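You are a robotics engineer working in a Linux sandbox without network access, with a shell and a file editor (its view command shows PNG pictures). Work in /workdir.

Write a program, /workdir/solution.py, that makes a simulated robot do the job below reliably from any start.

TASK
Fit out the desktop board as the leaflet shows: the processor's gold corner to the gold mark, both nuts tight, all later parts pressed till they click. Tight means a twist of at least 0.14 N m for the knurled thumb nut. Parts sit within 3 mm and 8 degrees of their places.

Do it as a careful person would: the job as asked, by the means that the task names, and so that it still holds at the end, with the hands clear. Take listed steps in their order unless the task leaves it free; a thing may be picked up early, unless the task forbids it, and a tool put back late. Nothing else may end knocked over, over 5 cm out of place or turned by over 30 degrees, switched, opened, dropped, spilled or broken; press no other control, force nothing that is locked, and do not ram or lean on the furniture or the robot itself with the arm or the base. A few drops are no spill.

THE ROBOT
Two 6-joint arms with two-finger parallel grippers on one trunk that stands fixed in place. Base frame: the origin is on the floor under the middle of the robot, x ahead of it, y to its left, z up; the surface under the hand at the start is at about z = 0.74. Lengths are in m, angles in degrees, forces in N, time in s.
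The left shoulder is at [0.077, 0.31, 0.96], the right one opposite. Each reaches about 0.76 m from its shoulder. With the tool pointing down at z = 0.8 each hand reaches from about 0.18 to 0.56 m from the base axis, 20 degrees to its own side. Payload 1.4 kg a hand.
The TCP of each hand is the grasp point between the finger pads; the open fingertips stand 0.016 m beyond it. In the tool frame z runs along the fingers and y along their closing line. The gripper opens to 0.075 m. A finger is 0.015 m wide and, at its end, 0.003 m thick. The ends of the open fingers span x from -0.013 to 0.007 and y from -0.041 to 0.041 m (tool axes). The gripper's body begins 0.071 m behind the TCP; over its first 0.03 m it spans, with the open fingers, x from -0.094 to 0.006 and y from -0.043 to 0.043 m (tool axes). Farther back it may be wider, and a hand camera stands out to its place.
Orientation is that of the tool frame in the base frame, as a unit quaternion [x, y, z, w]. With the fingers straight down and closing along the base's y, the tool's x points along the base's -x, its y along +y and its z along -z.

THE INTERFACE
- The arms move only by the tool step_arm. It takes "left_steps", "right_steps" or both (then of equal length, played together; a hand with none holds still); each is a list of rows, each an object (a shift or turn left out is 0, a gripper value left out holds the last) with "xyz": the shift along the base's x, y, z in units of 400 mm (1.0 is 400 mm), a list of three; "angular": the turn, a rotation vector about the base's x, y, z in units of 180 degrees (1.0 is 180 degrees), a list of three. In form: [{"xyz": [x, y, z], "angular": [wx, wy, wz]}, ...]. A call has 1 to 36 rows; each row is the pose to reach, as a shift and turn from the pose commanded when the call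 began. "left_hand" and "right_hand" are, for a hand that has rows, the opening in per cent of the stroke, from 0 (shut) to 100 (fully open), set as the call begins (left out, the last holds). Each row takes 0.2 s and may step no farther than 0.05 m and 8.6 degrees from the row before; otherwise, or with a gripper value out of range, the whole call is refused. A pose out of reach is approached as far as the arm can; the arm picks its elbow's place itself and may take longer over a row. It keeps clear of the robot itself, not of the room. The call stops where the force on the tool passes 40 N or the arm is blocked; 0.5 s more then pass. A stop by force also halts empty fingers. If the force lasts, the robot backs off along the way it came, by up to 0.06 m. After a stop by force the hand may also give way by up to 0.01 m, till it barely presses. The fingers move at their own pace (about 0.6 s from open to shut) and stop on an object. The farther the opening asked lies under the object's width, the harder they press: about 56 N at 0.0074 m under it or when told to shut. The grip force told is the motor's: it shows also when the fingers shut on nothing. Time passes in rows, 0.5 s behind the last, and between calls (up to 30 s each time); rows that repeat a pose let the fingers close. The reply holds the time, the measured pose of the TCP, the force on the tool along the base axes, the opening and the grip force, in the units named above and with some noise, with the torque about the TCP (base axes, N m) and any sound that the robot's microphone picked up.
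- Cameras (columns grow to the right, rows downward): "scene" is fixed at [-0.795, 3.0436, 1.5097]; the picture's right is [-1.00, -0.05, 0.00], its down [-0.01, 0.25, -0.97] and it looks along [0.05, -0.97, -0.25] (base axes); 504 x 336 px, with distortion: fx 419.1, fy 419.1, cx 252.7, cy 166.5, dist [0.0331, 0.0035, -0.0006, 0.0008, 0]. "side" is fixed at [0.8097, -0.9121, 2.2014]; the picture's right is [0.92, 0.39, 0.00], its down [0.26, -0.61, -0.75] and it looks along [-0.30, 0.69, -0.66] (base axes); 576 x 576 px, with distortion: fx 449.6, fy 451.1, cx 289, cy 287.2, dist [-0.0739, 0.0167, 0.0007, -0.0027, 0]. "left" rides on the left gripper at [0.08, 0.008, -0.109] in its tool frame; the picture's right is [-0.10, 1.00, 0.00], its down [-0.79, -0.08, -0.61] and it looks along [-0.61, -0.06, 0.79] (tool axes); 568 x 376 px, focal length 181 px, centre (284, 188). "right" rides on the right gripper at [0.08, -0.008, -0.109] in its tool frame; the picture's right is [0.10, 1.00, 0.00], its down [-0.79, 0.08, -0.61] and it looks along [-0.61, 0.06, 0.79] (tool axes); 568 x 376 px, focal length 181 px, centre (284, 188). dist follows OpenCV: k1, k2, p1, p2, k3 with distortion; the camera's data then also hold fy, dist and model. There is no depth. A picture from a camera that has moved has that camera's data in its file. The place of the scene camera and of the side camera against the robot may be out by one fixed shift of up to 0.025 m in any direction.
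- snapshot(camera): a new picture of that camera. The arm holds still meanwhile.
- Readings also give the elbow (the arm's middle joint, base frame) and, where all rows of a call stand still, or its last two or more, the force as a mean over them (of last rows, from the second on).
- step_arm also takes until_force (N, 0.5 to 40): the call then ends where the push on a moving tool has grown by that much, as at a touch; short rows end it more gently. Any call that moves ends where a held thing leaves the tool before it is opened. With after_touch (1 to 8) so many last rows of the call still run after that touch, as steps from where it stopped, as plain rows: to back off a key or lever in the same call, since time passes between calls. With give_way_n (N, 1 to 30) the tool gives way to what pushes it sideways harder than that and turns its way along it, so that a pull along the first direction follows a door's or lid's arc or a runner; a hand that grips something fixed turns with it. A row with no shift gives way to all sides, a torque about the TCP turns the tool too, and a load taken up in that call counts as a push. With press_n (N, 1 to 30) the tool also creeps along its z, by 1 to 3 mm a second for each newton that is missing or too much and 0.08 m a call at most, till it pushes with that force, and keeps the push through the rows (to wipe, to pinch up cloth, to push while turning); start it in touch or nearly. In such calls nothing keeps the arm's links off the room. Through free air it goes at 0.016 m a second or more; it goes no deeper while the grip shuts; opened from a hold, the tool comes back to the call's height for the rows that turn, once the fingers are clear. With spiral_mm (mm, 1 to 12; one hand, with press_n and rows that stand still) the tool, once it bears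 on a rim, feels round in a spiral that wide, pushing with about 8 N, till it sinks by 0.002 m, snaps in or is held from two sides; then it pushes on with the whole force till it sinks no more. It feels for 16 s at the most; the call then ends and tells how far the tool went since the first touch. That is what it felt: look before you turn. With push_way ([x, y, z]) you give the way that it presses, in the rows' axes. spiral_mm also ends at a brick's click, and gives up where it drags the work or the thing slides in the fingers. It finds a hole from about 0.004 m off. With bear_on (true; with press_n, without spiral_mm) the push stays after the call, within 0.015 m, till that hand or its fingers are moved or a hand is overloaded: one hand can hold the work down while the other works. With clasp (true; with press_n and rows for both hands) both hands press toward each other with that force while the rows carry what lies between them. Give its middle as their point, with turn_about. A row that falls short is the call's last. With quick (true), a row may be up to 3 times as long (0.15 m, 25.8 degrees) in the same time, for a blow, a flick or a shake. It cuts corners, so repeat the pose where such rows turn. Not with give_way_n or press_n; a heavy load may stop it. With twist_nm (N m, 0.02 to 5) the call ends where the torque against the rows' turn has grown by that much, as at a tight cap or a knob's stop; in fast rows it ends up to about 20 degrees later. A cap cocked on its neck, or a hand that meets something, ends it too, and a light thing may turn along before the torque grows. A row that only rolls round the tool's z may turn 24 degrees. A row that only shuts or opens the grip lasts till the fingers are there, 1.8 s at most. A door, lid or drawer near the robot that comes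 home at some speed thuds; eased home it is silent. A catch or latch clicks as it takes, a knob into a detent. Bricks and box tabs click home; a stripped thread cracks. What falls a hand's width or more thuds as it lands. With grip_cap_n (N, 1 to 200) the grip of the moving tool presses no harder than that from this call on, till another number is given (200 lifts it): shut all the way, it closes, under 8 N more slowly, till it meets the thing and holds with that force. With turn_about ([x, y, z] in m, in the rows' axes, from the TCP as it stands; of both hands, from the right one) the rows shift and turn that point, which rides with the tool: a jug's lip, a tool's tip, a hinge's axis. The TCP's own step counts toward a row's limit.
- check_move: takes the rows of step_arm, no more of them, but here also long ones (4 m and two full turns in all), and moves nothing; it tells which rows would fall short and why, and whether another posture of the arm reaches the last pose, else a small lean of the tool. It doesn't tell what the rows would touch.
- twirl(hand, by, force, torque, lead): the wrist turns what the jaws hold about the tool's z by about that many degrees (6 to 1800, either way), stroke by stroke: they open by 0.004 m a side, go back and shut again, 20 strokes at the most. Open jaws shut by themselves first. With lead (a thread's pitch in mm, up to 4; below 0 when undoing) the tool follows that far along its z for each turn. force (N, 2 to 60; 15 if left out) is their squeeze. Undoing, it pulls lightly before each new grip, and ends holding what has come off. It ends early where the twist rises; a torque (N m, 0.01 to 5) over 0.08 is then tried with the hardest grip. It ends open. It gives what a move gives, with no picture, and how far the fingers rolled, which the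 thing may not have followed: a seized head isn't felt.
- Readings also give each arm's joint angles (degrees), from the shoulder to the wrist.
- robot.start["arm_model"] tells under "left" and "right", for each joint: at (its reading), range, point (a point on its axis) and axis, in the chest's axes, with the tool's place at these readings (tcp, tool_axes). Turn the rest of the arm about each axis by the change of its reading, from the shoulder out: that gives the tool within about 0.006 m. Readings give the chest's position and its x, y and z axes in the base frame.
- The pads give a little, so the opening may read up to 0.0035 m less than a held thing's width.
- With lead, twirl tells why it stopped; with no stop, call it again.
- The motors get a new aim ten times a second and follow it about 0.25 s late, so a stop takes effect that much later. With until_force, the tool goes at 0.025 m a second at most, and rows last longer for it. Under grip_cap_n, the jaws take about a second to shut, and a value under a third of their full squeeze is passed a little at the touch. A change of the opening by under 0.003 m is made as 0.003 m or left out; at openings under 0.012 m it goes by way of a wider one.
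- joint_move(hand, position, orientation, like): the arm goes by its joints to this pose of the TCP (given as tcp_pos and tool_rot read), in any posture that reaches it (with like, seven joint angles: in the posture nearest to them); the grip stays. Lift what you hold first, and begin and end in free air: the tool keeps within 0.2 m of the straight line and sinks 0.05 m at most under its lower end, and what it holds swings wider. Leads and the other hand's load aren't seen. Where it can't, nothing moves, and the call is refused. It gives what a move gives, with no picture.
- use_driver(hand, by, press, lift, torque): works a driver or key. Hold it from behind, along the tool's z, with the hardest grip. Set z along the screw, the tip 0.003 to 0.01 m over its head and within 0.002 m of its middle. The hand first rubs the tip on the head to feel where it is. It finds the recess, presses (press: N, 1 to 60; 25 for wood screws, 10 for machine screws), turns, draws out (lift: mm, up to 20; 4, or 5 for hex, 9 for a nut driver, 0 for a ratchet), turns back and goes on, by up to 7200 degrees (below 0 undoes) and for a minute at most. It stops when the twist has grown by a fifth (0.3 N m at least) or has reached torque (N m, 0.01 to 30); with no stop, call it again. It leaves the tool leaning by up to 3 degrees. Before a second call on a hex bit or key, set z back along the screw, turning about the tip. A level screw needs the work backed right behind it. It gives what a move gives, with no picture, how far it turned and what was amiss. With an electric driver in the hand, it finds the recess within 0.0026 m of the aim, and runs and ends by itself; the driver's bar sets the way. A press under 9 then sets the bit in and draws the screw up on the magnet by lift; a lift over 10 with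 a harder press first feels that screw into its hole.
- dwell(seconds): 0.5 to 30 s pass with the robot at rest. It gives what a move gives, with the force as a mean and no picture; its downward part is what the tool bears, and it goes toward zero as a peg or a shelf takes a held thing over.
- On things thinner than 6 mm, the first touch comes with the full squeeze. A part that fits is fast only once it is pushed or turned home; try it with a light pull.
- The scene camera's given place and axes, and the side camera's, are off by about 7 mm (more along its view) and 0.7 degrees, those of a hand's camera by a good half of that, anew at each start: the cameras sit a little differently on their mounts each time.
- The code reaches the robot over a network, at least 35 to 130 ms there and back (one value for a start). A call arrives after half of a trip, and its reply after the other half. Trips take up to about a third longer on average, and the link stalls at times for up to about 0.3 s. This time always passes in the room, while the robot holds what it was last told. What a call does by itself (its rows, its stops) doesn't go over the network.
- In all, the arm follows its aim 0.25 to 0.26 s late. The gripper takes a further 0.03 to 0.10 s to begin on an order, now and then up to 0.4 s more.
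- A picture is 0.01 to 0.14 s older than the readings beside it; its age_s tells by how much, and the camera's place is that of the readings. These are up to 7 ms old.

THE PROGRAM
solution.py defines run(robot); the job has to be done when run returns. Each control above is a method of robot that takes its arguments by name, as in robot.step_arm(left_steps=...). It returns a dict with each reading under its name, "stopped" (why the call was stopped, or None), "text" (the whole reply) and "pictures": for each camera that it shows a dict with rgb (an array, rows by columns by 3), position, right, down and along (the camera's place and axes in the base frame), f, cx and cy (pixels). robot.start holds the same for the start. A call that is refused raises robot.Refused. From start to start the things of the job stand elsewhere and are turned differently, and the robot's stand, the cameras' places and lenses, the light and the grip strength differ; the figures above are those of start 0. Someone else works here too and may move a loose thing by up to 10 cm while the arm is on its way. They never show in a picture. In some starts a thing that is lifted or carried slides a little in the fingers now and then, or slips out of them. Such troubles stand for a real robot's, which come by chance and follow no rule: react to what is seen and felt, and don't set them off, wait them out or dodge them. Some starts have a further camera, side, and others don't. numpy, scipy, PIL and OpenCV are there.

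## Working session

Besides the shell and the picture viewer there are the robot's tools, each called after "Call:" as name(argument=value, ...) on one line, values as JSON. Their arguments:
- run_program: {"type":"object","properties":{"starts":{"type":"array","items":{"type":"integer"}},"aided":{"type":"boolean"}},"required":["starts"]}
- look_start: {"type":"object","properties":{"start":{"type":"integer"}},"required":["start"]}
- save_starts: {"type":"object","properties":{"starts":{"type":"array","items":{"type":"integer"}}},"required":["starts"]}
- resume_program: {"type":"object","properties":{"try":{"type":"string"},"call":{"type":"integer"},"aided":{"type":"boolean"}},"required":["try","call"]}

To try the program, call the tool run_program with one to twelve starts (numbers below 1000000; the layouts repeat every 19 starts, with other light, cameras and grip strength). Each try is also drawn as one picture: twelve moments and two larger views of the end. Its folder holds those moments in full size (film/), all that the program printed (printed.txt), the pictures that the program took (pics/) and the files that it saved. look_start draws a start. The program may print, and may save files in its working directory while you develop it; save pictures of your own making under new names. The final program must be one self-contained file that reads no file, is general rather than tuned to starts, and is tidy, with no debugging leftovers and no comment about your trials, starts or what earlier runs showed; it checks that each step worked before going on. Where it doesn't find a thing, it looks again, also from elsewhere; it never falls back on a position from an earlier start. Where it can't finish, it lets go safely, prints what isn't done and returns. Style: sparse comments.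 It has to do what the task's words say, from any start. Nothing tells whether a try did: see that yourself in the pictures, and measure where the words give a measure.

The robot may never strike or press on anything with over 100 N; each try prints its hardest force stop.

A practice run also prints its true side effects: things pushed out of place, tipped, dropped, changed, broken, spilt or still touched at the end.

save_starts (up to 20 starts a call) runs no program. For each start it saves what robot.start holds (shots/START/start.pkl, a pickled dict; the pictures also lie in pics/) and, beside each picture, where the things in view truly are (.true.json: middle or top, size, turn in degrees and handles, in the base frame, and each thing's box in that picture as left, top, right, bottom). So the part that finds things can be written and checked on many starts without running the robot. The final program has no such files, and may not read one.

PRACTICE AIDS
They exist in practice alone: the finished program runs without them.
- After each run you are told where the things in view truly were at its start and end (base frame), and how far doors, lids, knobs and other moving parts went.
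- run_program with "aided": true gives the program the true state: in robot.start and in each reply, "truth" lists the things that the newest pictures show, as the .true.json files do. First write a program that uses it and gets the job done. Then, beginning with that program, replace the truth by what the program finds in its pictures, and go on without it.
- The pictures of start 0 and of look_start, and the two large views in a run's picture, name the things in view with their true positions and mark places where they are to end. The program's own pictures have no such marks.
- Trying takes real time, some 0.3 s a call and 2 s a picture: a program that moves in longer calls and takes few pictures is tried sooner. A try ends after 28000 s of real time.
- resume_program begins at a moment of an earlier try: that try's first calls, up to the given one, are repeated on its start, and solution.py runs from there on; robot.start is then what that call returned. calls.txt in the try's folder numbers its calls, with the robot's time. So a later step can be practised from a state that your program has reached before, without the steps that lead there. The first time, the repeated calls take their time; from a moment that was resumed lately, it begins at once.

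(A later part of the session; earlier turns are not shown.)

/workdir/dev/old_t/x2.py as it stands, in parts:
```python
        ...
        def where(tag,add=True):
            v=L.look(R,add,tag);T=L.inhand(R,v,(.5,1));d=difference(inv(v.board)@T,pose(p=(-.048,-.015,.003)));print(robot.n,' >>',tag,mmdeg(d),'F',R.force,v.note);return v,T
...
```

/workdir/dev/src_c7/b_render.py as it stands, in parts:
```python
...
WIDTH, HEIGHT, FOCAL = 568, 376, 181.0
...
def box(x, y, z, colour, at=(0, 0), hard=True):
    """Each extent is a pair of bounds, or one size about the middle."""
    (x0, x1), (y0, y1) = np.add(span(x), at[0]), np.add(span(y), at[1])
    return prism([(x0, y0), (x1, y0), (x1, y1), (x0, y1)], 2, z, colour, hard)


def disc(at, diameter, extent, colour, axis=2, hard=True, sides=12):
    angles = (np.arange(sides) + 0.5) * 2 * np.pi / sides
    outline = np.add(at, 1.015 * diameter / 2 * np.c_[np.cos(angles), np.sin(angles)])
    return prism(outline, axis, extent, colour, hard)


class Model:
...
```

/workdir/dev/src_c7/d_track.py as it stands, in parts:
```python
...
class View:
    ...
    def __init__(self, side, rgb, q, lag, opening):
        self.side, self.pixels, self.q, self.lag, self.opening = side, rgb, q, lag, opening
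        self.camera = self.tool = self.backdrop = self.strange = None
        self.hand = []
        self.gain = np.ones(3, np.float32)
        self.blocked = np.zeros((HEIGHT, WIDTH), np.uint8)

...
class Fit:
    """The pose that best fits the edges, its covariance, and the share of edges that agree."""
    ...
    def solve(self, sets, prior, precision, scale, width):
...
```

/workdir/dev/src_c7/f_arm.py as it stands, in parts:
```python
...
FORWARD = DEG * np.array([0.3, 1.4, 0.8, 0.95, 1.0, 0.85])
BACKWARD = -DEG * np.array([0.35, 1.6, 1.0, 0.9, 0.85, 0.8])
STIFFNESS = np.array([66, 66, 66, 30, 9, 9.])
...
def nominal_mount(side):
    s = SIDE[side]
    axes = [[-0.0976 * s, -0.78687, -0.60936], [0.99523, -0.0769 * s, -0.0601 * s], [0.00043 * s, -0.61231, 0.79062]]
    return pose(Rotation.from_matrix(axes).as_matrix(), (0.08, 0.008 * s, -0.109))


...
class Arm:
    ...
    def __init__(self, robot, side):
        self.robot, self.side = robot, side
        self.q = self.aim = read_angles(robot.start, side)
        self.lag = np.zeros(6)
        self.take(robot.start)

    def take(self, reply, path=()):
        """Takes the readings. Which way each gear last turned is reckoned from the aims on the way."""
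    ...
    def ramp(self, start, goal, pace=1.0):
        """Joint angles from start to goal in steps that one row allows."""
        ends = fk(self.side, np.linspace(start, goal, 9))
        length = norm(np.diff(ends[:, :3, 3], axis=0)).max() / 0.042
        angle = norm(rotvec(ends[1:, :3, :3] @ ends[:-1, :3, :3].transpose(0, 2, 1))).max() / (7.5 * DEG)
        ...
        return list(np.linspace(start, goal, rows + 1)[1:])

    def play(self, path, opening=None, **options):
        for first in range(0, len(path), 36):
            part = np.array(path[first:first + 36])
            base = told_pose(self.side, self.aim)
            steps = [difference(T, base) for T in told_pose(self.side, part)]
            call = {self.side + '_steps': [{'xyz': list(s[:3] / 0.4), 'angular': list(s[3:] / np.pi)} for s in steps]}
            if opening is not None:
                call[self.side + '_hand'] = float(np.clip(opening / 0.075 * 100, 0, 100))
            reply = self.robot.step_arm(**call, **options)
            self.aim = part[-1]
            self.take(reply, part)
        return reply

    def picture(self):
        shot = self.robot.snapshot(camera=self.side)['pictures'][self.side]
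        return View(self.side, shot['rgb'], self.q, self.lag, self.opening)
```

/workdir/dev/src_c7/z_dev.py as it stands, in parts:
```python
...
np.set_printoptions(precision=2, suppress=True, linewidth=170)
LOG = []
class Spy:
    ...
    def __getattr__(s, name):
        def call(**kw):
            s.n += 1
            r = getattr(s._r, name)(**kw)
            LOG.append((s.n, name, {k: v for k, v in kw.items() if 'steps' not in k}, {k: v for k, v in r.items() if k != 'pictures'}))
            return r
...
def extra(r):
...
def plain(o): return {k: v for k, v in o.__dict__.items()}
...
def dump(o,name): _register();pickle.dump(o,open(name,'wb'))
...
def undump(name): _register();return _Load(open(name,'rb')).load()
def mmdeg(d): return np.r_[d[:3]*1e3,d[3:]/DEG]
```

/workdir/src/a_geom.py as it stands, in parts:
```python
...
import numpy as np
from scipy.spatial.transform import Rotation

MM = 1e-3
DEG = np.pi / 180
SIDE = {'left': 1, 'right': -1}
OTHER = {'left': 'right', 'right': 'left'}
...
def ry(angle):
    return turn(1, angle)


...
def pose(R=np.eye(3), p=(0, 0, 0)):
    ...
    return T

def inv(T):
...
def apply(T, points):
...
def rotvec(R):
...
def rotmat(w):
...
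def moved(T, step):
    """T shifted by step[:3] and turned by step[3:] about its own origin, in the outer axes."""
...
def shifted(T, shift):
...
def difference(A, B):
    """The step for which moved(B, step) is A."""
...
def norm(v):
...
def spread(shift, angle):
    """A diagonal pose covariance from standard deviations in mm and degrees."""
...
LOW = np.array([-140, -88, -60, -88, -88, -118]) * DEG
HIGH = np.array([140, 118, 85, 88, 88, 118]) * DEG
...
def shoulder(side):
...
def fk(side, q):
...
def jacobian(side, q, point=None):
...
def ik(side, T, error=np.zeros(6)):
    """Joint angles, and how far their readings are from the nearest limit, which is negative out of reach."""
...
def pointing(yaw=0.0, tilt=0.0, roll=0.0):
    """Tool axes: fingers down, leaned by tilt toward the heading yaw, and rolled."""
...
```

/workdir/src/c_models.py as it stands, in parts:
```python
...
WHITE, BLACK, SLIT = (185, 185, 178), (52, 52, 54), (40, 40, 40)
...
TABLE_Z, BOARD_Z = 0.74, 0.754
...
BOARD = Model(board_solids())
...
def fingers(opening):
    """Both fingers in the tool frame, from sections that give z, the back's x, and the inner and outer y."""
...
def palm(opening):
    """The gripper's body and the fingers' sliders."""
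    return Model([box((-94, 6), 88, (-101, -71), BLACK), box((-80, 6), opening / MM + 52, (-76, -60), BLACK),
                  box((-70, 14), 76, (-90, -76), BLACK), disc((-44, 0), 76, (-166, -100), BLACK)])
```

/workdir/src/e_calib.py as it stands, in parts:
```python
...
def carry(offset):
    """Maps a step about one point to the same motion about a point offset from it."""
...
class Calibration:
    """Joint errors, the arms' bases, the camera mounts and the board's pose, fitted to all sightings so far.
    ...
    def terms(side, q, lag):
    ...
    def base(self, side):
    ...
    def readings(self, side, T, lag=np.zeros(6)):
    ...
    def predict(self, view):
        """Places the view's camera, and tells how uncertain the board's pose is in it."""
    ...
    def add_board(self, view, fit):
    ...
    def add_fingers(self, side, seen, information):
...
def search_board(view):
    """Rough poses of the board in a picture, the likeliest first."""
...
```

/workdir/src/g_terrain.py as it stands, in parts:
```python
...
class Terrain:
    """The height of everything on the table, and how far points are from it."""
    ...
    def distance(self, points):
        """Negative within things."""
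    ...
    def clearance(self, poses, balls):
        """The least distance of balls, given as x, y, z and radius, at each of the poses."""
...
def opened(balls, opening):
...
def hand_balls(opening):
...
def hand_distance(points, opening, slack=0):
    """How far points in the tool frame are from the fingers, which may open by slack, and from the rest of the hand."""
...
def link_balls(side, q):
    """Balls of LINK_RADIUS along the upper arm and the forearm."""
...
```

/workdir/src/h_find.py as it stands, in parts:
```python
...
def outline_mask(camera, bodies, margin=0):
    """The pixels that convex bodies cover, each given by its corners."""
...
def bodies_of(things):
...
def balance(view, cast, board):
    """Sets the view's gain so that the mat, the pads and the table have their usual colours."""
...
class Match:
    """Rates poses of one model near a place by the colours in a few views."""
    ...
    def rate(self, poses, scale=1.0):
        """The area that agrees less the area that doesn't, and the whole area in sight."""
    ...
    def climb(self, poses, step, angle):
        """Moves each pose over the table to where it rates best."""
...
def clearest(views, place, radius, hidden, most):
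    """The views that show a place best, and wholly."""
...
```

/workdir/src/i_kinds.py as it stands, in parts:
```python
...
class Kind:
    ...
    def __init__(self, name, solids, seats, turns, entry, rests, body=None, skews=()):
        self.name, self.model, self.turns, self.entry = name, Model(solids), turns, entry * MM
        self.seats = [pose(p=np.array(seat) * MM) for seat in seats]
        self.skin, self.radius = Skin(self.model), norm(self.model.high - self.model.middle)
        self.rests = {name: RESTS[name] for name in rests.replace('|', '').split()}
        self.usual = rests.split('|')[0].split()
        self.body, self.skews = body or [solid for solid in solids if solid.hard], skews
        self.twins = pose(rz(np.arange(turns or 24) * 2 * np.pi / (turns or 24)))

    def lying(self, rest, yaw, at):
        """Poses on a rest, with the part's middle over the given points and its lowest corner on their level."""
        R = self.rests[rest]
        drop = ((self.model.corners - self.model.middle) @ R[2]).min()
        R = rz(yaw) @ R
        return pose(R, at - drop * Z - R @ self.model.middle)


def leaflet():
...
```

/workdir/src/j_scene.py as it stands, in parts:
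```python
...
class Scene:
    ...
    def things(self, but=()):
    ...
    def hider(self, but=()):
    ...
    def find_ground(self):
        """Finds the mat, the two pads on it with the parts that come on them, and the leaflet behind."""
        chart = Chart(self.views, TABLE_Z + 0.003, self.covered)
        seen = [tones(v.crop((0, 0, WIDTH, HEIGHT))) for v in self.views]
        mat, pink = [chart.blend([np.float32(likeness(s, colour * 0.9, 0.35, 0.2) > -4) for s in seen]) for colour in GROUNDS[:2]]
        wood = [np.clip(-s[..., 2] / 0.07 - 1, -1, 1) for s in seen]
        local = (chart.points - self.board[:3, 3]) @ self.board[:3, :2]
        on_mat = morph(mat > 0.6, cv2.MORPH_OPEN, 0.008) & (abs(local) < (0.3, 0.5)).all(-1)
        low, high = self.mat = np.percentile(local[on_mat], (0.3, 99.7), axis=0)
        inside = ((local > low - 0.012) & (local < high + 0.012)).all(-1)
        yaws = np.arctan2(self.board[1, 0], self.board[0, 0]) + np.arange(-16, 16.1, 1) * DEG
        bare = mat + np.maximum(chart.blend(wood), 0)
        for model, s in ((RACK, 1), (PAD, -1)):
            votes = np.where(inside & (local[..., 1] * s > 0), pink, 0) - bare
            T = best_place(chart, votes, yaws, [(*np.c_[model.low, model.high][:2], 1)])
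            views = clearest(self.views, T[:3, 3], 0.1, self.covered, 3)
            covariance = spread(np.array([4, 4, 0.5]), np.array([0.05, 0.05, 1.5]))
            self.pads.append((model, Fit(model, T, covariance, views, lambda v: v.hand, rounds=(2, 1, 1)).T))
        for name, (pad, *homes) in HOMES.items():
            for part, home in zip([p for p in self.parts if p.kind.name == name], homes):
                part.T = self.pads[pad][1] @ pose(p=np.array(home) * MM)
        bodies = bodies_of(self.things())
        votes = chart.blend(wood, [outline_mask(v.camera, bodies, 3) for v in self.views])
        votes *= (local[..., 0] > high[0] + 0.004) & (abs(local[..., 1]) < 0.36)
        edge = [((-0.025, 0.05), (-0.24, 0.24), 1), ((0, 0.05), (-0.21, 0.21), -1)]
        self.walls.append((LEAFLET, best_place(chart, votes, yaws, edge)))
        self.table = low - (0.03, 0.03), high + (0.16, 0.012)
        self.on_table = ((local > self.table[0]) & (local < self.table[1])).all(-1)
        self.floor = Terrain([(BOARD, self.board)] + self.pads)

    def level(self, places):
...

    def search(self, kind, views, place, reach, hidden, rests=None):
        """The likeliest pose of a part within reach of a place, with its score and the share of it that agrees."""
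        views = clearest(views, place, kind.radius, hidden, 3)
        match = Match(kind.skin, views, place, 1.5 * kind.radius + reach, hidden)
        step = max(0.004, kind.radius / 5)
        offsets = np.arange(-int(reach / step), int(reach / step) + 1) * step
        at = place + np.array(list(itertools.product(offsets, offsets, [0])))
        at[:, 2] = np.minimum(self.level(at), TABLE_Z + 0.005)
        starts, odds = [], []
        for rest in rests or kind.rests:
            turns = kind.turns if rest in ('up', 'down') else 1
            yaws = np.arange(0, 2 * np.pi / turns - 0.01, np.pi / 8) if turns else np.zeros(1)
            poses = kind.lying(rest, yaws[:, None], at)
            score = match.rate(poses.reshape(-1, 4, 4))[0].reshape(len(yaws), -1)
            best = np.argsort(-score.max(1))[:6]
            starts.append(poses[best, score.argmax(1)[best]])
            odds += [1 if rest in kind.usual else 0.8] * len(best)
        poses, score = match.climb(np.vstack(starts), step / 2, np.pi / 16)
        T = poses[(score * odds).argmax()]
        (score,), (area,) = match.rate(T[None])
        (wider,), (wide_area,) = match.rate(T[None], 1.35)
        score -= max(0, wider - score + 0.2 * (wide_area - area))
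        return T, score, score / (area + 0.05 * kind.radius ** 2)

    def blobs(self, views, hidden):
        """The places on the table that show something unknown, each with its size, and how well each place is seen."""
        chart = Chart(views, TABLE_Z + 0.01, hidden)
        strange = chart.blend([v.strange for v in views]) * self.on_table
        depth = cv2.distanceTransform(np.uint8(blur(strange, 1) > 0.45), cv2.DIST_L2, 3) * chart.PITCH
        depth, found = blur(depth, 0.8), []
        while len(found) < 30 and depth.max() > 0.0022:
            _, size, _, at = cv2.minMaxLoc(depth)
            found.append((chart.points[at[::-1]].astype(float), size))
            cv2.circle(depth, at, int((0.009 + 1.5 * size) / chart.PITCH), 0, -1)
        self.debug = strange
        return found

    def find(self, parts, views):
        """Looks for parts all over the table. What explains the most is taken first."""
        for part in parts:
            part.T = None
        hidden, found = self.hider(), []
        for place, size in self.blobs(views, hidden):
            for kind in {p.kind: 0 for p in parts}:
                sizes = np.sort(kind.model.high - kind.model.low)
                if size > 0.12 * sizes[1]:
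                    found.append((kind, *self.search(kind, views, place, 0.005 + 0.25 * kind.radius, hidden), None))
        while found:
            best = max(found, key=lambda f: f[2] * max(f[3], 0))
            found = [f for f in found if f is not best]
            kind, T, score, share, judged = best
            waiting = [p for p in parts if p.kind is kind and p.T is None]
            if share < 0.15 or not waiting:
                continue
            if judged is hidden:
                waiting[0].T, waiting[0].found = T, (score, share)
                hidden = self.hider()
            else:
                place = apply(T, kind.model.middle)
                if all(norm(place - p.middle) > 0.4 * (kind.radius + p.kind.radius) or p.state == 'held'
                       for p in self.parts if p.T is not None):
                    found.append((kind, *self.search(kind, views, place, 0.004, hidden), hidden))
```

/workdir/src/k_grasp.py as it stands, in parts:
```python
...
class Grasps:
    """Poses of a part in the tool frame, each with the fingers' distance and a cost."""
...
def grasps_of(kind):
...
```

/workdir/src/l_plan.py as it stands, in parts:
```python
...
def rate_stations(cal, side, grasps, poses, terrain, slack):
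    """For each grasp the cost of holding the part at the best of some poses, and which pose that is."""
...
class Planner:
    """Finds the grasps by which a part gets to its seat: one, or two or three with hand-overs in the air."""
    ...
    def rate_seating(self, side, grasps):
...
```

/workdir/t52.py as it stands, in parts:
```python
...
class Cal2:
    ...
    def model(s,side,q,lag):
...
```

```bash
cd /workdir; python3 - <<'EOF'
p='src/f_arm.py';s=open(p).read()
s=s.replace('''            self.aim = part[-1]
            self.take(reply, part)
        return reply
''','''            self.take(reply, part)
            self.aim = self.q if reply['stopped'] else part[-1]
            self.clicks += 'click' in reply['text']
            if reply['stopped']:
                break
        return reply
''').replace("        self.lag = np.zeros(6)\n        self.take(robot.start)","        self.lag, self.clicks = np.zeros(6), 0\n        self.take(robot.start)")
open(p,'w').write(s)
p='src/c_models.py';s=open(p).read()
s=s.replace('''    """The gripper's body and the fingers' sliders."""''','''    """The gripper's body, the fingers' sliders and the wrist."""''')
s=s.replace("disc((-44, 0), 76, (-166, -100), BLACK)])","disc((-44, 0), 76, (-166, -100), BLACK)])\n\n\nCAMERA_CASE = Model([box((66, 108), 46, (-140, -100), BLACK), box((0, 80), 24, (-170, -125), BLACK)])\n")
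open(p,'w').write(s)
p='src/j_scene.py';s=open(p).read()
a=s.index('    def search(');b=s.index('    def blobs(')
s=s[:a]+'''    def settle(self, kind, T):
        """Lets a part sink and tip till it rests on what lies under it."""
        for _ in range(2):
            points, middle = apply(T, kind.hull), apply(T, kind.model.middle)
            slopes = np.c_[np.ones(len(points)), (points - middle)[:, 1::-1] * (1, -1)]
            step = linprog((1, 0, 0), -slopes, points[:, 2] - self.level(points), bounds=[(None, None)] + [(-0.2, 0.2)] * 2).x
            T = pose(rotmat([*step[1:], 0]), middle + step[0] * Z) @ shifted(T, -middle)
        return T

    def search(self, kind, views, place, reach, hidden, most=1):
        """The likeliest poses of a part within reach of a place, each with its score and the share of it that agrees."""
        views = clearest(views, place, kind.radius, hidden, 3)
        match = Match(kind.skin, views, place, 1.5 * kind.radius + reach, hidden)
        step = max(0.004, kind.radius / 5)
        offsets = np.arange(-int(reach / step), int(reach / step) + 1) * step
        at = place + np.array(list(itertools.product(offsets, offsets, [0])))
        at[:, 2] = np.minimum(self.level(at), TABLE_Z + 0.005)
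        starts, odds, found = [], [], []
        for rest in kind.rests:
            turns = kind.turns if rest in ('up', 'down') else 1
            yaws = np.arange(0, 2 * np.pi / turns - 0.01, np.pi / 8) if turns else np.zeros(1)
            poses = kind.lying(rest, yaws[:, None], at)
            score = match.rate(poses.reshape(-1, 4, 4))[0].reshape(len(yaws), -1)
            best = np.argsort(-score.max(1))[:4 + 2 * most]
            starts.append(poses[best, score.argmax(1)[best]])
            odds += [1 if rest in kind.usual else 0.8] * len(best)
        poses, scores = match.climb(np.vstack(starts), step / 2, np.pi / 16)
        for k in np.argsort(-scores * odds):
            if len(found) < most and all(kind.apart(poses[k], f[0])[1] > 25 * DEG for f in found):
                (score,), (area,) = match.rate(poses[[k]])
                (wider,), (wide_area,) = match.rate(poses[[k]], 1.35)
                score = (score - max(0, wider - score + 0.2 * (wide_area - area))) * odds[k]
                found.append((poses[k], score, score / (area + 0.05 * kind.radius ** 2)))
        return found

    def measure(self, part, T, covariance, views, rounds=(2, 1, 1)):
        around = [(BOARD, self.board)] + self.pads + self.things([part])
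        return Fit(part.model, T, covariance, views, lambda view: view.hand + around, rounds)

'''+s[b:]
s=s.replace("*self.search(kind, views, place, 0.005 + 0.25 * kind.radius, hidden), None)","*self.search(kind, views, place, 0.005 + 0.25 * kind.radius, hidden)[0], None)").replace("*self.search(kind, views, place, 0.004, hidden), hidden)","*self.search(kind, views, place, 0.004, hidden)[0], hidden)")
s=s.replace("                part.T = self.pads[pad][1] @ pose(p=np.array(home) * MM)","                part.T, part.state = self.pads[pad][1] @ pose(p=np.array(home) * MM), 'home'")
open(p,'w').write(s)
p='src/i_kinds.py';s=open(p).read()
s=s.replace('''
    def lying(''','''        self.hull = np.vstack([solid.corners for solid in self.body] + [self.skin.points[::4]])

    def apart(self, A, B):
        """The distance and the angle between two poses, as far as they can be told apart."""
        turned = A[:3, :3].T @ B[:3, :3]
        cosine = (np.einsum('nij,ij->n', self.twins[:, :3, :3], turned).max() - 1) / 2 if self.turns else turned[2, 2]
        return norm(apply(A, self.model.middle) - apply(B, self.model.middle)), np.arccos(min(cosine, 1))

    def lying(''')
open(p,'w').write(s)
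p='src/a_geom.py';s=open(p).read()
s=s.replace("from scipy.spatial.transform import Rotation","from scipy.optimize import linprog\nfrom scipy.spatial.transform import Rotation")
open(p,'w').write(s)
EOF
cat > src/m_hand.py <<'EOF'


# ---------------------------------------------------------------- moving a hand

class Stuck(Exception):
    """A step can't be finished."""


class Hand(Arm):
    """An arm with its gripper, camera and load, in true terms."""

    RUN = DEG * np.array([1.2, 2.5, 2.2, 2.2, 2, 2])
    SIGNS = np.array(list(itertools.product((1, -1), repeat=6)))
    ROOM = 0.018

    def __init__(self, robot, side, cal):
        super().__init__(robot, side)
        self.cal, self.other, self.part, self.grasp = cal, None, None, None
        self.droop, self.cast = np.zeros(6), np.ones(3)
        self.parking = ik(side, pose(pointing(35 * SIDE[side] * DEG), (0.27, 0.45 * SIDE[side], 0.98)))[0]

    @property
    def tool(self):
        return self.cal.tool(self.side, self.q, self.lag)

    def tools(self, path):
        """Roughly the tool's poses along a path of readings."""
        error = self.cal.error(self.side, path[len(path) // 2])
        return shifted(fk(self.side, path + error), self.cal.base(self.side))

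    def balls(self, opening=None):
        balls = hand_balls(self.opening if opening is None else opening)
        if self.part is None:
            return balls
        return np.vstack([balls, np.pad(apply(self.grasp.G[0], self.part.kind.hull), ((0, 0), (0, 1)))])

    def room(self, path, terrain, opening=None):
        """The distance from things and from the other arm, along a path of readings."""
        tools, balls, other = self.tools(path), self.balls(opening), self.other
        links = np.pad(link_balls(self.side, path), ((0, 0), (0, 0), (0, 1)), constant_values=LINK_RADIUS)
        own = np.concatenate([np.dstack([apply(tools, balls[::3, :3]), np.tile(balls[::3, 3], (len(path), 1))]), links], 1)
        gaps = np.minimum(np.minimum(*hand_distance(apply(inv(other.tool), own[..., :3]), other.opening)),
                          norm(own[..., None, :3] - link_balls(other.side, other.q)).min(-1) - LINK_RADIUS)
        if other.part is not None:
            gaps = np.minimum(gaps, norm(own[..., None, :3] - apply(other.tool, other.balls()[-60::3, :3])).min(-1))
        trunk = norm(own[..., 3:-4, :2]) - 0.17
        return np.min([terrain.clearance(tools, balls), (gaps - own[..., 3]).min(1), trunk.min(1)], 0)

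    def drive(self, aims, **options):
        path = [self.aim]
        for aim in np.clip(aims, LOW - 1.5 * DEG, HIGH + 1.5 * DEG):
            path += self.ramp(path[-1], aim)
        return self.play(path[1:], **options)

    def ahead(self, path, lead=None):
        """The aims that lead the joints along a path against their friction."""
        lead, aims = np.clip(self.aim - self.q - self.droop, BACKWARD, FORWARD) if lead is None else lead, []
        for before, q in zip(path, path[1:]):
            lead = np.where(abs(q - before) < 0.02 * DEG, lead, np.where(q > before, FORWARD, BACKWARD))
            aims.append(q + lead + self.droop)
        return aims

    def line(self, start, end, step):
        """Readings along the straight way between two poses."""
        change = difference(end, start)
        shares = np.linspace(0, 1, 2 + int(max(norm(change[:3]) / step, norm(change[3:]) / (5 * DEG))))
        poses = np.array([moved(start, change * share) for share in shares])
        path = self.cal.reach(self.side, poses)[0]
        fixes = [self.cal.readings(self.side, poses[k]) - path[k] for k in (0, -1)]
        return path + fixes[0] + np.outer(shares, fixes[1] - fixes[0])

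    def glide(self, T, step=0.008, **options):
        path = self.line(self.tool, T, step)
        path[0] = self.q
        return self.drive(self.ahead(path), **options)

    def way_up(self, q, terrain, opening):
        """Readings from q upward to where the hand is well clear of everything."""
        start = self.tools(q[None])[0]
        for lean in (0, 0.5, 1.5):
            inward = (shoulder(self.side) - start[:3, 3]) * (1, 1, 0)
            path, reach = self.cal.reach(self.side, shifted(start, np.outer(np.arange(12) * 0.015, Z + lean * inward)))
            path += q - path[0]
            clear = terrain.clearance(self.tools(path), self.balls(opening)) > self.ROOM + 0.002
            if clear.any() and (reach[1:clear.argmax() + 1] > 0).all():
                return path[:clear.argmax() + 1]
        return path[:3]

    def route(self, start, goal, terrain, opening):
        """Readings from start to goal that keep clear, by way of others if need be."""
        def free(a, b):
            path = np.linspace(a, b, 3 + int(abs(b - a) @ (0.55, 0.55, 0.4, 0.25, 0.25, 0.15) / 0.02))
            return self.room(path, terrain, opening).min() > needed

        needed = min(self.ROOM, self.room(np.array([start, goal]), terrain, opening).min() - 0.002)
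        if free(start, goal):
            return [start, goal]
        chance = np.random.default_rng(0)
        rise = DEG * np.array([0, -22, 8, 0, 0, 0])
        for size in np.linspace(0.2, 3, 70):
            shake = chance.normal(size=(2, 6)) * DEG * (8, 5, 8, 10, 10, 15) * size
            ends = [start + (goal - start) * share for share in np.sort(chance.uniform(-0.1, 1.1, 2))]
            vias = np.clip(ends + rise * min(size, 1.3) + shake, np.maximum(LOW, -115 * DEG) + 8 * DEG, HIGH - 8 * DEG)
            if self.room(vias, terrain, opening).min() > needed and free(start, vias[0]) and free(vias[1], goal) and free(*vias):
                return [start, *vias, goal]
        raise Stuck('the %s arm finds no free way' % self.side)

    def travel(self, goal, terrain, opening=None):
        """Goes to a pose, or to joint readings, over everything on the way."""
        goal = goal if goal.ndim == 1 else self.cal.readings(self.side, goal)
        widest = max(self.opening, opening or 0)
        up, down = self.way_up(self.q, terrain, self.opening), self.way_up(goal, terrain, widest)[::-1]
        across = self.route(up[-1], down[0], terrain, widest)
        aims = self.ahead([*up, *across[1:], *down[1:]])
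        if opening is not None and len(up) > 1:
            self.drive(aims[:len(up) - 1])
            aims = aims[len(up) - 1:]
        if self.drive(aims, opening=opening)['stopped']:
            raise Stuck('the %s arm met something on its way' % self.side)

    def park(self, terrain):
        if abs(self.q - self.parking).max() > 8 * DEG:
            self.travel(self.parking, terrain)

    def run_in(self, T, terrain, way=-Z, length=0.0):
        """Comes to a pose along a way. Each joint takes a run at it, since short moves stick. Tells the readings aimed at."""
        path = self.line(shifted(T, -way * length), T, 0.005)
        moving = abs(path[-1] - path[0]) > 1 * DEG
        path[:, ~moving] = path[-1, ~moving]
        trend = self.cal.readings(self.side, T) - self.cal.readings(self.side, shifted(T, -way * max(length, 0.01)))
        signs = self.SIGNS[((self.SIGNS * trend > 0) | ~(moving | (np.arange(6) == 1) & (way[2] < -0.9))).all(1)]
        runs = signs * np.maximum(self.RUN - abs(path[-1] - path[0]), 0.3 * self.RUN)
        tools = self.tools((path[0] - runs[:, None] * np.array([0.3, 0.6, 1])[:, None]).reshape(-1, 6))
        room = terrain.clearance(tools, self.balls()).reshape(len(runs), 3)
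        back = tools[2::3, :3, 3] - T[:3, 3]
        cost = norm(np.cross(back, way)) + 0.5 * back @ way - 4 * np.minimum(room - (0.002, 0.004, 0.006), 0).sum(1)
        best = np.argmin(cost + (path[0, 2] - runs[:, 2] < LOW[2]))
        path += self.cal.readings(self.side, T, signs[best]) - path[-1]
        start = path[0] - runs[best]
        lead = np.where(signs[best] > 0, FORWARD, BACKWARD) + self.droop
        aims = self.ahead([self.q, start - runs[best] * 0.2]) * 2
        self.drive(aims + list(np.linspace(start, path[0], 5)[1:] + lead) + list(path[1:][:100 * bool(length)] + lead))
        self.droop = self.droop + 0.4 * np.clip(path[-1] - self.q, -2 * DEG, 2 * DEG)
        return path[-1]

    def push(self, force, point, q, rows=3, **options):
        """Bears on a point with a force, by aiming beyond the readings q."""
        aim = q + self.droop + jacobian(self.side, q, point)[:3].T @ force / STIFFNESS
        return self.drive(np.linspace(self.aim, aim, rows + 1)[1:], **options)

    def relax(self):
        self.drive(np.linspace(self.aim, self.q + self.droop, 4)[1:])

    def grip(self, opening, **options):
        self.play([self.aim] * 3, opening=opening, **options)

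    def look(self):
        view, other = self.picture(), self.other
        view.doubt = self.cal.predict(view)
        view.hand = [(fingers(view.opening), view.tool), (fingers(other.opening), other.tool)]
        bodies = bodies_of([(palm(view.opening), view.tool), (palm(other.opening), other.tool), (CAMERA_CASE, other.tool)])
        corners = 0.04 * np.array(list(itertools.product((-1, 1), repeat=3)))
        bodies += [centre + corners for centre in link_balls(other.side, other.q)]
        view.blocked = outline_mask(view.camera, [b for b in bodies[4:] if (apply(inv(view.camera), b)[:, 2] > 0).all()] + bodies[:4], 3)
        balance(view, self.cast, self.cal.board)
        self.cast = view.gain
        return view
EOF
cat > src/n_job.py <<'EOF'


# ---------------------------------------------------------------- the job

def squared(G, grasp):
    """A measured grasp as the closing fingers leave it: centred between them and square to them."""
    step = difference(inv(grasp.G[0]) @ pose(p=ANCHOR) @ inv(inv(G) @ pose(p=ANCHOR)) @ np.eye(4), np.eye(4))
    return step


class Job:
    def __init__(self, robot):
        self.cal = Calibration({side: nominal_mount(side) for side in SIDE})
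        self.hands = {side: Hand(robot, side, self.cal) for side in SIDE}
        for side, hand in self.hands.items():
            hand.other = self.hands[OTHER[side]]
        self.kinds, self.library, self.scene = [kind for step in leaflet() for kind in step], {}, None

    # ------------------------------------------------------------ looking

    def sight_fingers(self, view):
        """Tells the calibration where the camera sits, from the fingers in its picture."""
        camera, blocked = view.camera, view.blocked
        view.camera, view.blocked = self.cal.mount(view.side), blocked | (np.arange(HEIGHT) >= 232)[:, None]
        fit = Fit(fingers(view.opening), np.eye(4), spread(8, 0.8), [view],
                  rounds=(1, 1) if self.cal.fingers[view.side] else (3, 2, 1, 1))
        if fit.share > 0.6:
            noise = np.linalg.inv(fit.information + np.linalg.inv(spread(30, 5))) + spread(0.2, 0.2)
            self.cal.add_fingers(view.side, inv(view.camera) @ fit.T, np.linalg.inv(noise))
            self.cal.solve()
        view.camera, view.blocked = camera, blocked

    def sight_board(self, hand):
        """Takes a picture for the calibration and for finding things."""
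        view, cal = hand.look(), self.cal
        self.sight_fingers(view)
        hand.frame(view)
        if cal.sightings[hand.side]:
            fit = Fit(BOARD, cal.board, 4 * view.doubt, [view], view.hand, (2, 1, 1))
        else:
            fit = max((Fit(BOARD, cal.board, view.doubt, [view], view.hand, (3, 2, 2, 1, 1), T)
                       for T in search_board(view)[:2] + [cal.board]), key=lambda f: f.share)
        note('sight', hand.side, fit.share, fit.count)
        if fit.share > 0.55 and fit.count > 60:
            cal.add_board(view, fit)
            view.board = inv(view.camera) @ fit.T
            cal.solve(3)
        return view

    def viewpoint(self, hand, terrain, target, distance):
        """The cost and the tool's pose for a steep, free view of a place."""
        radial, mount = np.arctan2(*(target - shoulder(hand.side))[1::-1]), self.cal.mount(hand.side)
        yaw, tilt, roll, off, far = [g.ravel() for g in np.meshgrid(
            np.arange(-30, 31, 30) * DEG, np.arange(-20, 61, 10) * DEG, np.arange(-105, 106, 35) * DEG,
            np.arange(5, 46, 10) * DEG, [1, 1.2, 1.45, 1.75, 2.1])]
        R = pointing(radial + yaw, tilt, roll)
        sight = (R @ np.c_[-np.sin(off), 0 * off, np.cos(off)][..., None])[..., 0]
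        T = pose(R, target - sight * (distance * far)[:, None] - R @ mount[:3, 3])
        q, room = self.cal.reach(hand.side, T)
        cost = 4 * (1 + sight[:, 2]) + 2 * (far - 1) + 2 * (off - 22 * DEG) ** 2 + 0.1 * norm(q - hand.q) + 0.1 * abs(roll)
        ok = np.flatnonzero(room > 6 * DEG)
        ok = ok[np.argsort(cost[ok])][:600]
        ok = ok[terrain.clearance(T[ok], hand.balls(0.075)) > hand.ROOM]
        ray = target - sight[ok, None] * np.linspace(0.03, distance, 40)[:, None]
        cost = cost[ok] + 3 * (terrain.distance(ray).min(1) < 0.003)
        return (cost.min(), T[ok[cost.argmin()]]) if len(ok) else (np.inf, None)

    def survey(self):
        cal, views = self.cal, []
        overhead = Terrain([], 0.83)
        self.hands['left'].drive([self.hands['left'].parking])
        for side in ('right', 'left'):
            hand, s = self.hands[side], SIDE[side]
            hand.travel(pose(pointing(-15 * s * DEG, 25 * DEG), (0.44, 0.09 * s - 0.05, 0.95)), overhead)
            views.append(self.sight_board(hand))
            for yaw, tilt, roll, (x, y, z) in ((45, 10, -50, (-0.07, 0.07, 0.9)), (10, 45, 20, (0.05, 0.09, 0.9)),
                                               (30, 15, 80, (-0.08, 0.1, 0.91))):
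                T = pose(pointing(-s * yaw * DEG, tilt * DEG, -s * roll * DEG), cal.board[:3, 3] * (1, 1, 0) + (x, s * y, z))
                while cal.reach(side, T)[1] < 6 * DEG:
                    T = shifted(T, 0.03 * (shoulder(side) - T[:3, 3]) * (1, 1, 0))
                hand.travel(T, overhead)
                views.append(self.sight_board(hand))
            if len(cal.sightings[side]) < 2:
                raise Stuck('the board was not found')
            terrain = Terrain([(Model([box((170, 400), 640, (0, 300), WHITE)]), cal.board)], 0.825)
            for x, y in ((0.12, 0.2), (0.1, 0.37), (-0.16, 0.33), (-0.17, 0.1)):
                hand.travel(self.viewpoint(hand, terrain, apply(cal.board, np.array([x, s * y, -0.01])), 0.23)[1], terrain)
                views.append(self.sight_board(hand))
            hand.park(terrain)
        for view in views:
            self.hands[view.side].frame(view)
        self.scene = Scene(cal.board, self.kinds, views)
        self.scene.find([part for part in self.scene.parts if part.T is None], views)
EOF
python3 - <<'EOF'
p='/workdir/src/m_hand.py';s=open(p).read()
a=s.index('    def look(self):')
s=s[:a]+'''    def look(self):
        view, other = self.picture(), self.other
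        view.other = other.tool, other.opening, link_balls(other.side, other.q)
        self.frame(view)
        return view

    def frame(self, view):
        """Places a picture's camera by the present calibration, and masks what it shows of the arms."""
        view.doubt = self.cal.predict(view)
        if view.board is not None:
            view.camera = self.cal.board @ inv(view.board)
            view.tool = view.camera @ inv(self.cal.mount(self.side))
        tool, opening, links = view.other
        view.hand = [(fingers(view.opening), view.tool), (fingers(opening), tool)]
        corners = 0.04 * np.array(list(itertools.product((-1, 1), repeat=3)))
        bodies = bodies_of([(palm(opening), tool), (CAMERA_CASE, tool)]) + [centre + corners for centre in links]
        bodies = [body for body in bodies if apply(inv(view.camera), body)[:, 2].min() > 0]
        view.blocked = outline_mask(view.camera, bodies + bodies_of([(palm(view.opening), view.tool)]), 3)
        balance(view, self.cast, self.cal.board)
        self.cast = view.gain
'''
open(p,'w').write(s)
p='/workdir/src/d_track.py';s=open(p).read()
s=s.replace("self.camera = self.tool = self.backdrop = self.strange = None","self.camera = self.tool = self.doubt = self.board = self.other = self.backdrop = self.strange = None")
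open(p,'w').write(s)
p='/workdir/src/n_job.py';s=open(p).read()
a=s.index('def squared');b=s.index('class Job')
s=s[:a]+'''def squared(G, planned):
    """A measured grasp as the closing fingers leave it: centred between them and square to them."""
    miss = planned @ inv(G)
    slip, turned = ANCHOR - apply(miss, ANCHOR), -rotvec(miss[:3, :3])[1]
    return pose(ry(turned), ANCHOR + slip * (1, 0, 1)) @ shifted(planned, -ANCHOR)


def about(T, point, covariance):
    """The covariance of a pose from one about a point, both in the outer axes."""
    A = carry(T[:3, 3] - point)
    return A @ covariance @ A.T


def lying_doubt(part, T, across, up, tilt, yaw):
    return about(T, apply(T, part.model.middle), spread(np.array([across, across, up]), np.array([tilt, tilt, yaw])))


'''+s[b:]+'''
    def glance(self, place, distance):
        """A picture of a place from close by, with the free hand that sees it best."""
        terrain = self.scene.terrain()
        (_, T), hand = min(((self.viewpoint(hand, terrain, place, distance), hand) for hand in self.hands.values()
                            if hand.part is None), key=lambda o: o[0][0] + norm(place - shoulder(o[1].side)))
        if T is None:
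            return None
        self.go(hand, T, terrain, 0.075)
        return hand.look()

    def go(self, hand, T, terrain, opening=None):
        hand.other.park(terrain)
        hand.travel(T, terrain, opening)

    def examine(self, part, view):
        """Sets the part's pose from a close picture. Tells whether it is there."""
        scene, kind = self.scene, part.kind
        if part.state == 'home':
            fits = [(scene.measure(part, part.T, lying_doubt(part, part.T, 3, 0.7, 0.5, 2), [view]), 1)]
        else:
            found = scene.search(kind, [view], part.middle, 0.006 + 0.15 * kind.radius, scene.hider([part]), 4)
            poses = [(scene.settle(kind, T), share) for T, _, share in found if share > max(0.15, found[0][2] - 0.25)]
            fits = [(scene.measure(part, T, lying_doubt(part, T, 3, 0.7, 1.5, 6), [view]), share) for T, share in poses]
        note('examine', kind.name, [(f.share, f.count, share) for f, share in fits], view=view, show=[(part.model, f.T) for f, _ in fits])
        fit, _ = max(fits, key=lambda f: f[0].share + 0.5 * f[1], default=(None, 0))
        if fit is None or fit.share < 0.4:
            return False
        part.T = fit.T
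        return True

    def locate(self, part):
        for _ in range(3):
            if part.T is not None:
                view = self.glance(part.middle, 0.125 + 0.7 * part.kind.radius)
                if self.examine(part, view):
                    return
                part.state = 'loose'
                self.scene.find([part], [view])
        raise Stuck('the %s was not found' % part.kind.name)

    # ------------------------------------------------------------ taking hold

    def grasps(self, kind):
        if kind not in self.library:
            self.library = {kind: grasps_of(kind)}
        return self.library[kind]

    def widest(self, T, width, terrain, least):
        """The widest opening up to 16 mm over a width that leaves the fingers room."""
        slacks = np.linspace(least, 0.016, 6)
        room = terrain.clearance(shifted(T, 0.004 * Z), opened(FINGER_BALLS, width + slacks))
        return min(width + slacks[np.argmax(np.minimum(np.minimum(room, 0.006), slacks / 2) + 0.01 * slacks)], 0.075)

    def pick(self, part, planner):
        """Takes the part from where it lies. Tells the hand that holds it, if one does."""
        grasps, scene, kind = planner.grasps, self.scene, part.kind
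        around, terrain = planner.terrain, scene.terrain()
        poses = part.T @ kind.twins[:1 if kind.turns else None]
        rated = {side: rate_stations(self.cal, side, grasps, poses, around, PICKING) for side in SIDE}
        step = planner.best({side: (grasps, rated[side][0] + grasps.cost, planner.ends[side] - grasps.cost) for side in SIDE})
        if step.side is None:
            raise Stuck('there is no way to get the %s to its place' % kind.name)
        hand, planned, width = self.hands[step.side], step.grasp.G[0], step.grasp.width[0]
        part.T = poses[rate_stations(self.cal, step.side, step.grasp, poses, around, PICKING)[1][0]]
        T = part.T @ inv(planned)
        opening = self.widest(T, width, around, PICKING)
        depth = np.arange(0.008, 0.07, 0.004)
        depth = depth[np.argmax(terrain.clearance(shifted(T, np.outer(depth, Z)), hand_balls(opening + 0.004)) - 0.007 > -depth / 15)]
        depth = max(depth, apply(part.T, kind.hull)[:, 2].max() - apply(T, FINGER_BALLS[:, :3])[:, 2].min() + 0.003)
        note('pick', kind.name, step.side, step.cost, T, width, opening, depth, step.taker is not None)
        self.go(hand, shifted(T, (depth + 0.018) * Z), terrain, opening)
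        view = hand.look()
        fit = scene.measure(part, part.T, lying_doubt(part, part.T, 1.5, 0.8, 0.7, 1.5), [view], (1, 1))
        note('again', fit.share, fit.count, difference(fit.T, part.T), view=view, show=[(part.model, fit.T)])
        if fit.share < 0.3:
            return None
        part.T = fit.T
        T = part.T @ inv(planned)
        for tries in range(4):
            hand.run_in(T, terrain, -Z, depth)
            miss = apply(inv(T) @ hand.tool, ANCHOR) - ANCHOR
            note('arrive', miss)
            if norm(miss * (1, 0.4, 1)) < 0.0015 + 0.0005 * tries or tries == 3:
                break
            hand.glide(shifted(T, (depth + 0.012) * Z), 0.012)
        held = self.close(hand, part, step.grasp)
        if not held:
            hand.grip(opening)
        hand.glide(shifted(hand.tool, (depth + 0.012) * Z))
        return hand if held else None

    def close(self, hand, part, grasp):
        hand.grip(0)
        note('shut', hand.opening, grasp.width, hand.reply[hand.side + '_finger_force'])
        if not -0.005 < hand.opening - grasp.width[0] < 0.003 or hand.opening < 0.0005:
            return False
        hand.part, part.state = part, 'held'
        hand.grasp = Grasps(squared(inv(hand.tool) @ part.T, grasp.G[0])[None], grasp.width, grasp.cost)
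        hand.prior, hand.shut = hand.grasp.G[0], hand.opening
        return True

    def in_hand(self, hand, view, around):
        """Measures how the hand holds its part."""
        axes, fits = np.kron(np.eye(2), view.tool[:3, :3]), []
        for size, rounds in ((1, (1, 1)), (4, (3, 2, 1, 1))):
            T = view.tool @ hand.prior
            doubt = axes @ spread(np.array([1.2 * size, 0.4, size]), np.array([0.5, 2.5 * size, 0.5])) @ axes.T
            fits.append(Fit(hand.part.model, T, about(T, apply(view.tool, ANCHOR), doubt), [view], view.hand + around, rounds))
            if fits[0].share > 0.65:
                break
        fit = max(fits, key=lambda f: f.share + 0.1 * (f is fits[0]))
        note('in hand', [(f.share, f.count) for f in fits], difference(inv(view.tool) @ fit.T, hand.prior), view=view,
             show=[(hand.part.model, fit.T)])
        hand.grasp.G[0] = inv(view.tool) @ fit.T
        if fit is not fits[0]:
            hand.prior = hand.grasp.G[0].copy()
        return fit

    # ------------------------------------------------------------ seating

    def board_in(self, hand, view):
        """The board's pose as this picture shows it."""
        scene = self.scene
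        held = [] if hand.part is None else [(hand.part.model, view.tool @ hand.grasp.G[0])]
        seated = [(p.model, p.T) for p in scene.parts if p.state == 'seated']
        fit = Fit(BOARD, scene.board, 4 * view.doubt + spread(0.5, 0.1), [view], view.hand + held + seated, (1, 1))
        note('board', fit.share, fit.count, difference(fit.T, scene.board))
        return fit.T if fit.share > 0.5 else scene.board

    def sight_seat(self, hand):
        view = hand.look()
        board = self.board_in(hand, view)
        seated = [(p.model, board @ inv(self.scene.board) @ p.T) for p in self.scene.parts if p.state == 'seated']
        self.in_hand(hand, view, [(BOARD, board)] + seated)
        return board

    def line_up(self, hand, entry, terrain, offset):
        """Brings the part just over its entry, so that the shoulder alone will lower it in. Tells the board's pose."""
        board, miss = None, None
        for tries in range(8):
            if miss is None or norm(miss) < 0.0009 + 0.0001 * tries:
                board = self.sight_seat(hand)
            point = apply(board, entry[:3, 3]) + offset
            swing = jacobian(hand.side, hand.q, point)[:3, 1]
            gap = apply(hand.tool, hand.grasp.G[0, :3, 3]) - point
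            miss = (gap - swing * gap[2] / swing[2])[:2]
            note('line up', miss, gap[2])
            if tries and norm(miss) < 0.0005 + 0.0001 * tries:
                break
            T = shifted(board @ entry, offset) @ inv(hand.grasp.G[0])
            hover = self.cal.readings(hand.side, T) + 0.004 / swing[2] * np.eye(6)[1]
            hand.run_in(self.cal.tool(hand.side, hover), terrain)
            gap = apply(hand.tool, hand.grasp.G[0, :3, 3]) - point
            miss = (gap - swing * gap[2] / swing[2])[:2]
        return board

    def seat(self, hand, seat, terrain):
        part, kind = hand.part, hand.part.kind
        entry = shifted(seat, kind.entry * Z)
        self.go(hand, shifted(self.scene.board @ entry, 0.025 * Z) @ inv(hand.grasp.G[0]), terrain)
        for offset in SEARCH:
            board = self.line_up(hand, entry, terrain, offset)
            point = apply(board, seat[:3, 3])
            swing = jacobian(hand.side, hand.q, point)[2, 1]
            height = lambda: apply(hand.tool, hand.grasp.G[0, :3, 3])[2] - point[2]
            drop = (height() - kind.entry + 0.001) / -swing
            start = hand.q + hand.droop + (FORWARD + BACKWARD) / 2 * 0
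            lowered = hand.q + drop * np.eye(6)[1]
            hand.drive(np.linspace(start, start + drop * np.eye(6)[1], 4)[1:] + FORWARD * np.eye(6)[1])
            note('lowered', height())
            clicks = hand.clicks
            home = self.cal.readings(hand.side, shifted(board @ seat, offset) @ inv(hand.grasp.G[0]))
            for force in (6, 10, 16, 24, 32)[:5 if kind.clicks else 2]:
                hand.push(-force * Z, point, lowered if force < 8 else home)
                note('push', force, height(), hand.force, hand.clicks - clicks)
                if hand.clicks > clicks:
                    break
            hand.relax()
            note('relaxed', height(), hand.force)
            board = self.sight_seat(hand)
            miss = difference(hand.tool @ hand.grasp.G[0], board @ seat)
            note('seen', miss)
            if hand.clicks > clicks or not kind.clicks and miss[2] < 0.6 * kind.entry:
                return self.release(hand, self.scene.board @ seat, terrain, 'seated')
            hand.glide(shifted(hand.tool, (kind.entry + 0.012 - height()) * Z))
        raise Stuck('the %s does not go into its place' % kind.name)

    def release(self, hand, T, terrain, state):
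        part = hand.part
        hand.grip(self.widest(hand.tool, hand.grasp.width[0], terrain, LETTING_GO))
        part.T, part.state, hand.part, hand.droop = T, state, None, np.zeros(6)
        depth = apply(T, part.kind.hull)[:, 2].max() - apply(hand.tool, FINGER_BALLS[:, :3])[:, 2].min()
        hand.glide(shifted(hand.tool, (depth + 0.02) * Z))

    def fit_part(self, part, seat):
        kind, scene = part.kind, self.scene
        seats = seat @ kind.twins
        hand = None
        for _ in range(3):
            self.locate(part)
            planner = Planner(self.cal, self.grasps(kind), scene.board @ seats, scene.terrain([part]))
            hand = self.pick(part, planner)
            if hand:
                break
        else:
            raise Stuck('the %s could not be picked up' % kind.name)
        cost, twin = planner.rate_seating(hand.side, hand.grasp)
        note('seating', cost, twin)
        if not np.isfinite(cost[0]):
            raise Stuck('hand-over')
        self.seat(hand, seats[twin[0]], planner.terrain)


SEARCH = MM * np.array([(0, 0, 0), (0, 0, 0), (1.5, 0, 0), (-1.5, 0, 0), (0, 1.5, 0), (0, -1.5, 0), (3, 0, 0), (-3, 0, 0)])
'''
open(p,'w').write(s)
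p='/workdir/src/i_kinds.py';s=open(p).read()
s=s.replace("        self.usual = rests","        self.clicks = name not in ('processor', 'socket frame', 'cooler', 'thumb nut')\n        self.usual = rests")
open(p,'w').write(s)
p='/workdir/src/z_dev.py';s=open(p).read()
s=s.replace("""            LOG.append((s.n,""","""            t = ' | '.join(x for x in extra(r).split(' | ') if 'allow a turn' not in x) if name != 'snapshot' else ''
            if t: print('   !!', s.n, t[:300])
            NOW[:] = s.n, r.get('t', NOW[1])
            LOG.append((s.n,""")
s=s.replace("LOG = []","LOG = []; NOW = [0, 0]; SHOTS = []")
s+='''
def fmt(a):
    if isinstance(a,(list,tuple)): return '('+' '.join(fmt(x) for x in a)+')'
    if isinstance(a,np.ndarray):
        if a.shape==(4,4): return 'at%s z%s y%s'%((a[:3,3]*1e3).round().astype(int),a[:3,2].round(2),a[:3,1].round(2))
        if a.shape==(6,): return str(mmdeg(a).round(1))
        return str((a*1e3).round(1))+'mm' if a.dtype.kind=='f' and abs(a).max()<.09 else str(a.round(2))
    if isinstance(a,(float,np.floating)): return '%.1fmm'%(a*1e3) if 0<abs(a)<.09 else '%.2f'%a if abs(a)<20 else '%.0f'%a
    return str(a)
def note(*a,view=None,show=()):
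    print('%d %.0fs'%tuple(NOW),' '.join(fmt(x) for x in a))
    if view is not None: SHOTS.append((NOW[0],a[0],dict(plain(view),hand=None,backdrop=None,strange=None,blocked=None),[([k.name for k in JOB[0].kinds if k.model is m],T) for m,T in show]))
JOB=[]
def save(job,name='state'):
    lib=job.library;job.library={}
    for v in job.scene.views if job.scene else []: v.backdrop=v.strange=None
    dump(job,name+'.pkl');job.library=lib;dump((SHOTS,LOG),'log.pkl');print('saved',name,NOW,'cpu %.0f'%time.process_time())
def resume(robot,path):
    job=undump(path);spy=Spy(robot,job.hands['left'].robot);JOB[:]=[job]
    for h in job.hands.values(): h.robot=spy
    return job
def begin(robot):
    job=Job(Spy(robot));JOB[:]=[job];return job
def fit(job,name,k=0):
    part=[p for p in job.scene.parts if p.kind.name==name][k];job.fit_part(part,part.kind.seats[k]);save(job,'after_'+name.replace(' ','_')+str(k or ''))
'''
open(p,'w').write(s)
EOF
cat > x7.py <<'EOF'
def run(robot):
    job=begin(robot)
    try:
        job.survey();save(job,'survey')
        for n in ('processor','socket frame','cooler'): fit(job,n)
    finally: save(job)
EOF
./mk.sh x7.py; python3 -c "import solution"
```

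```text
(no output)
```

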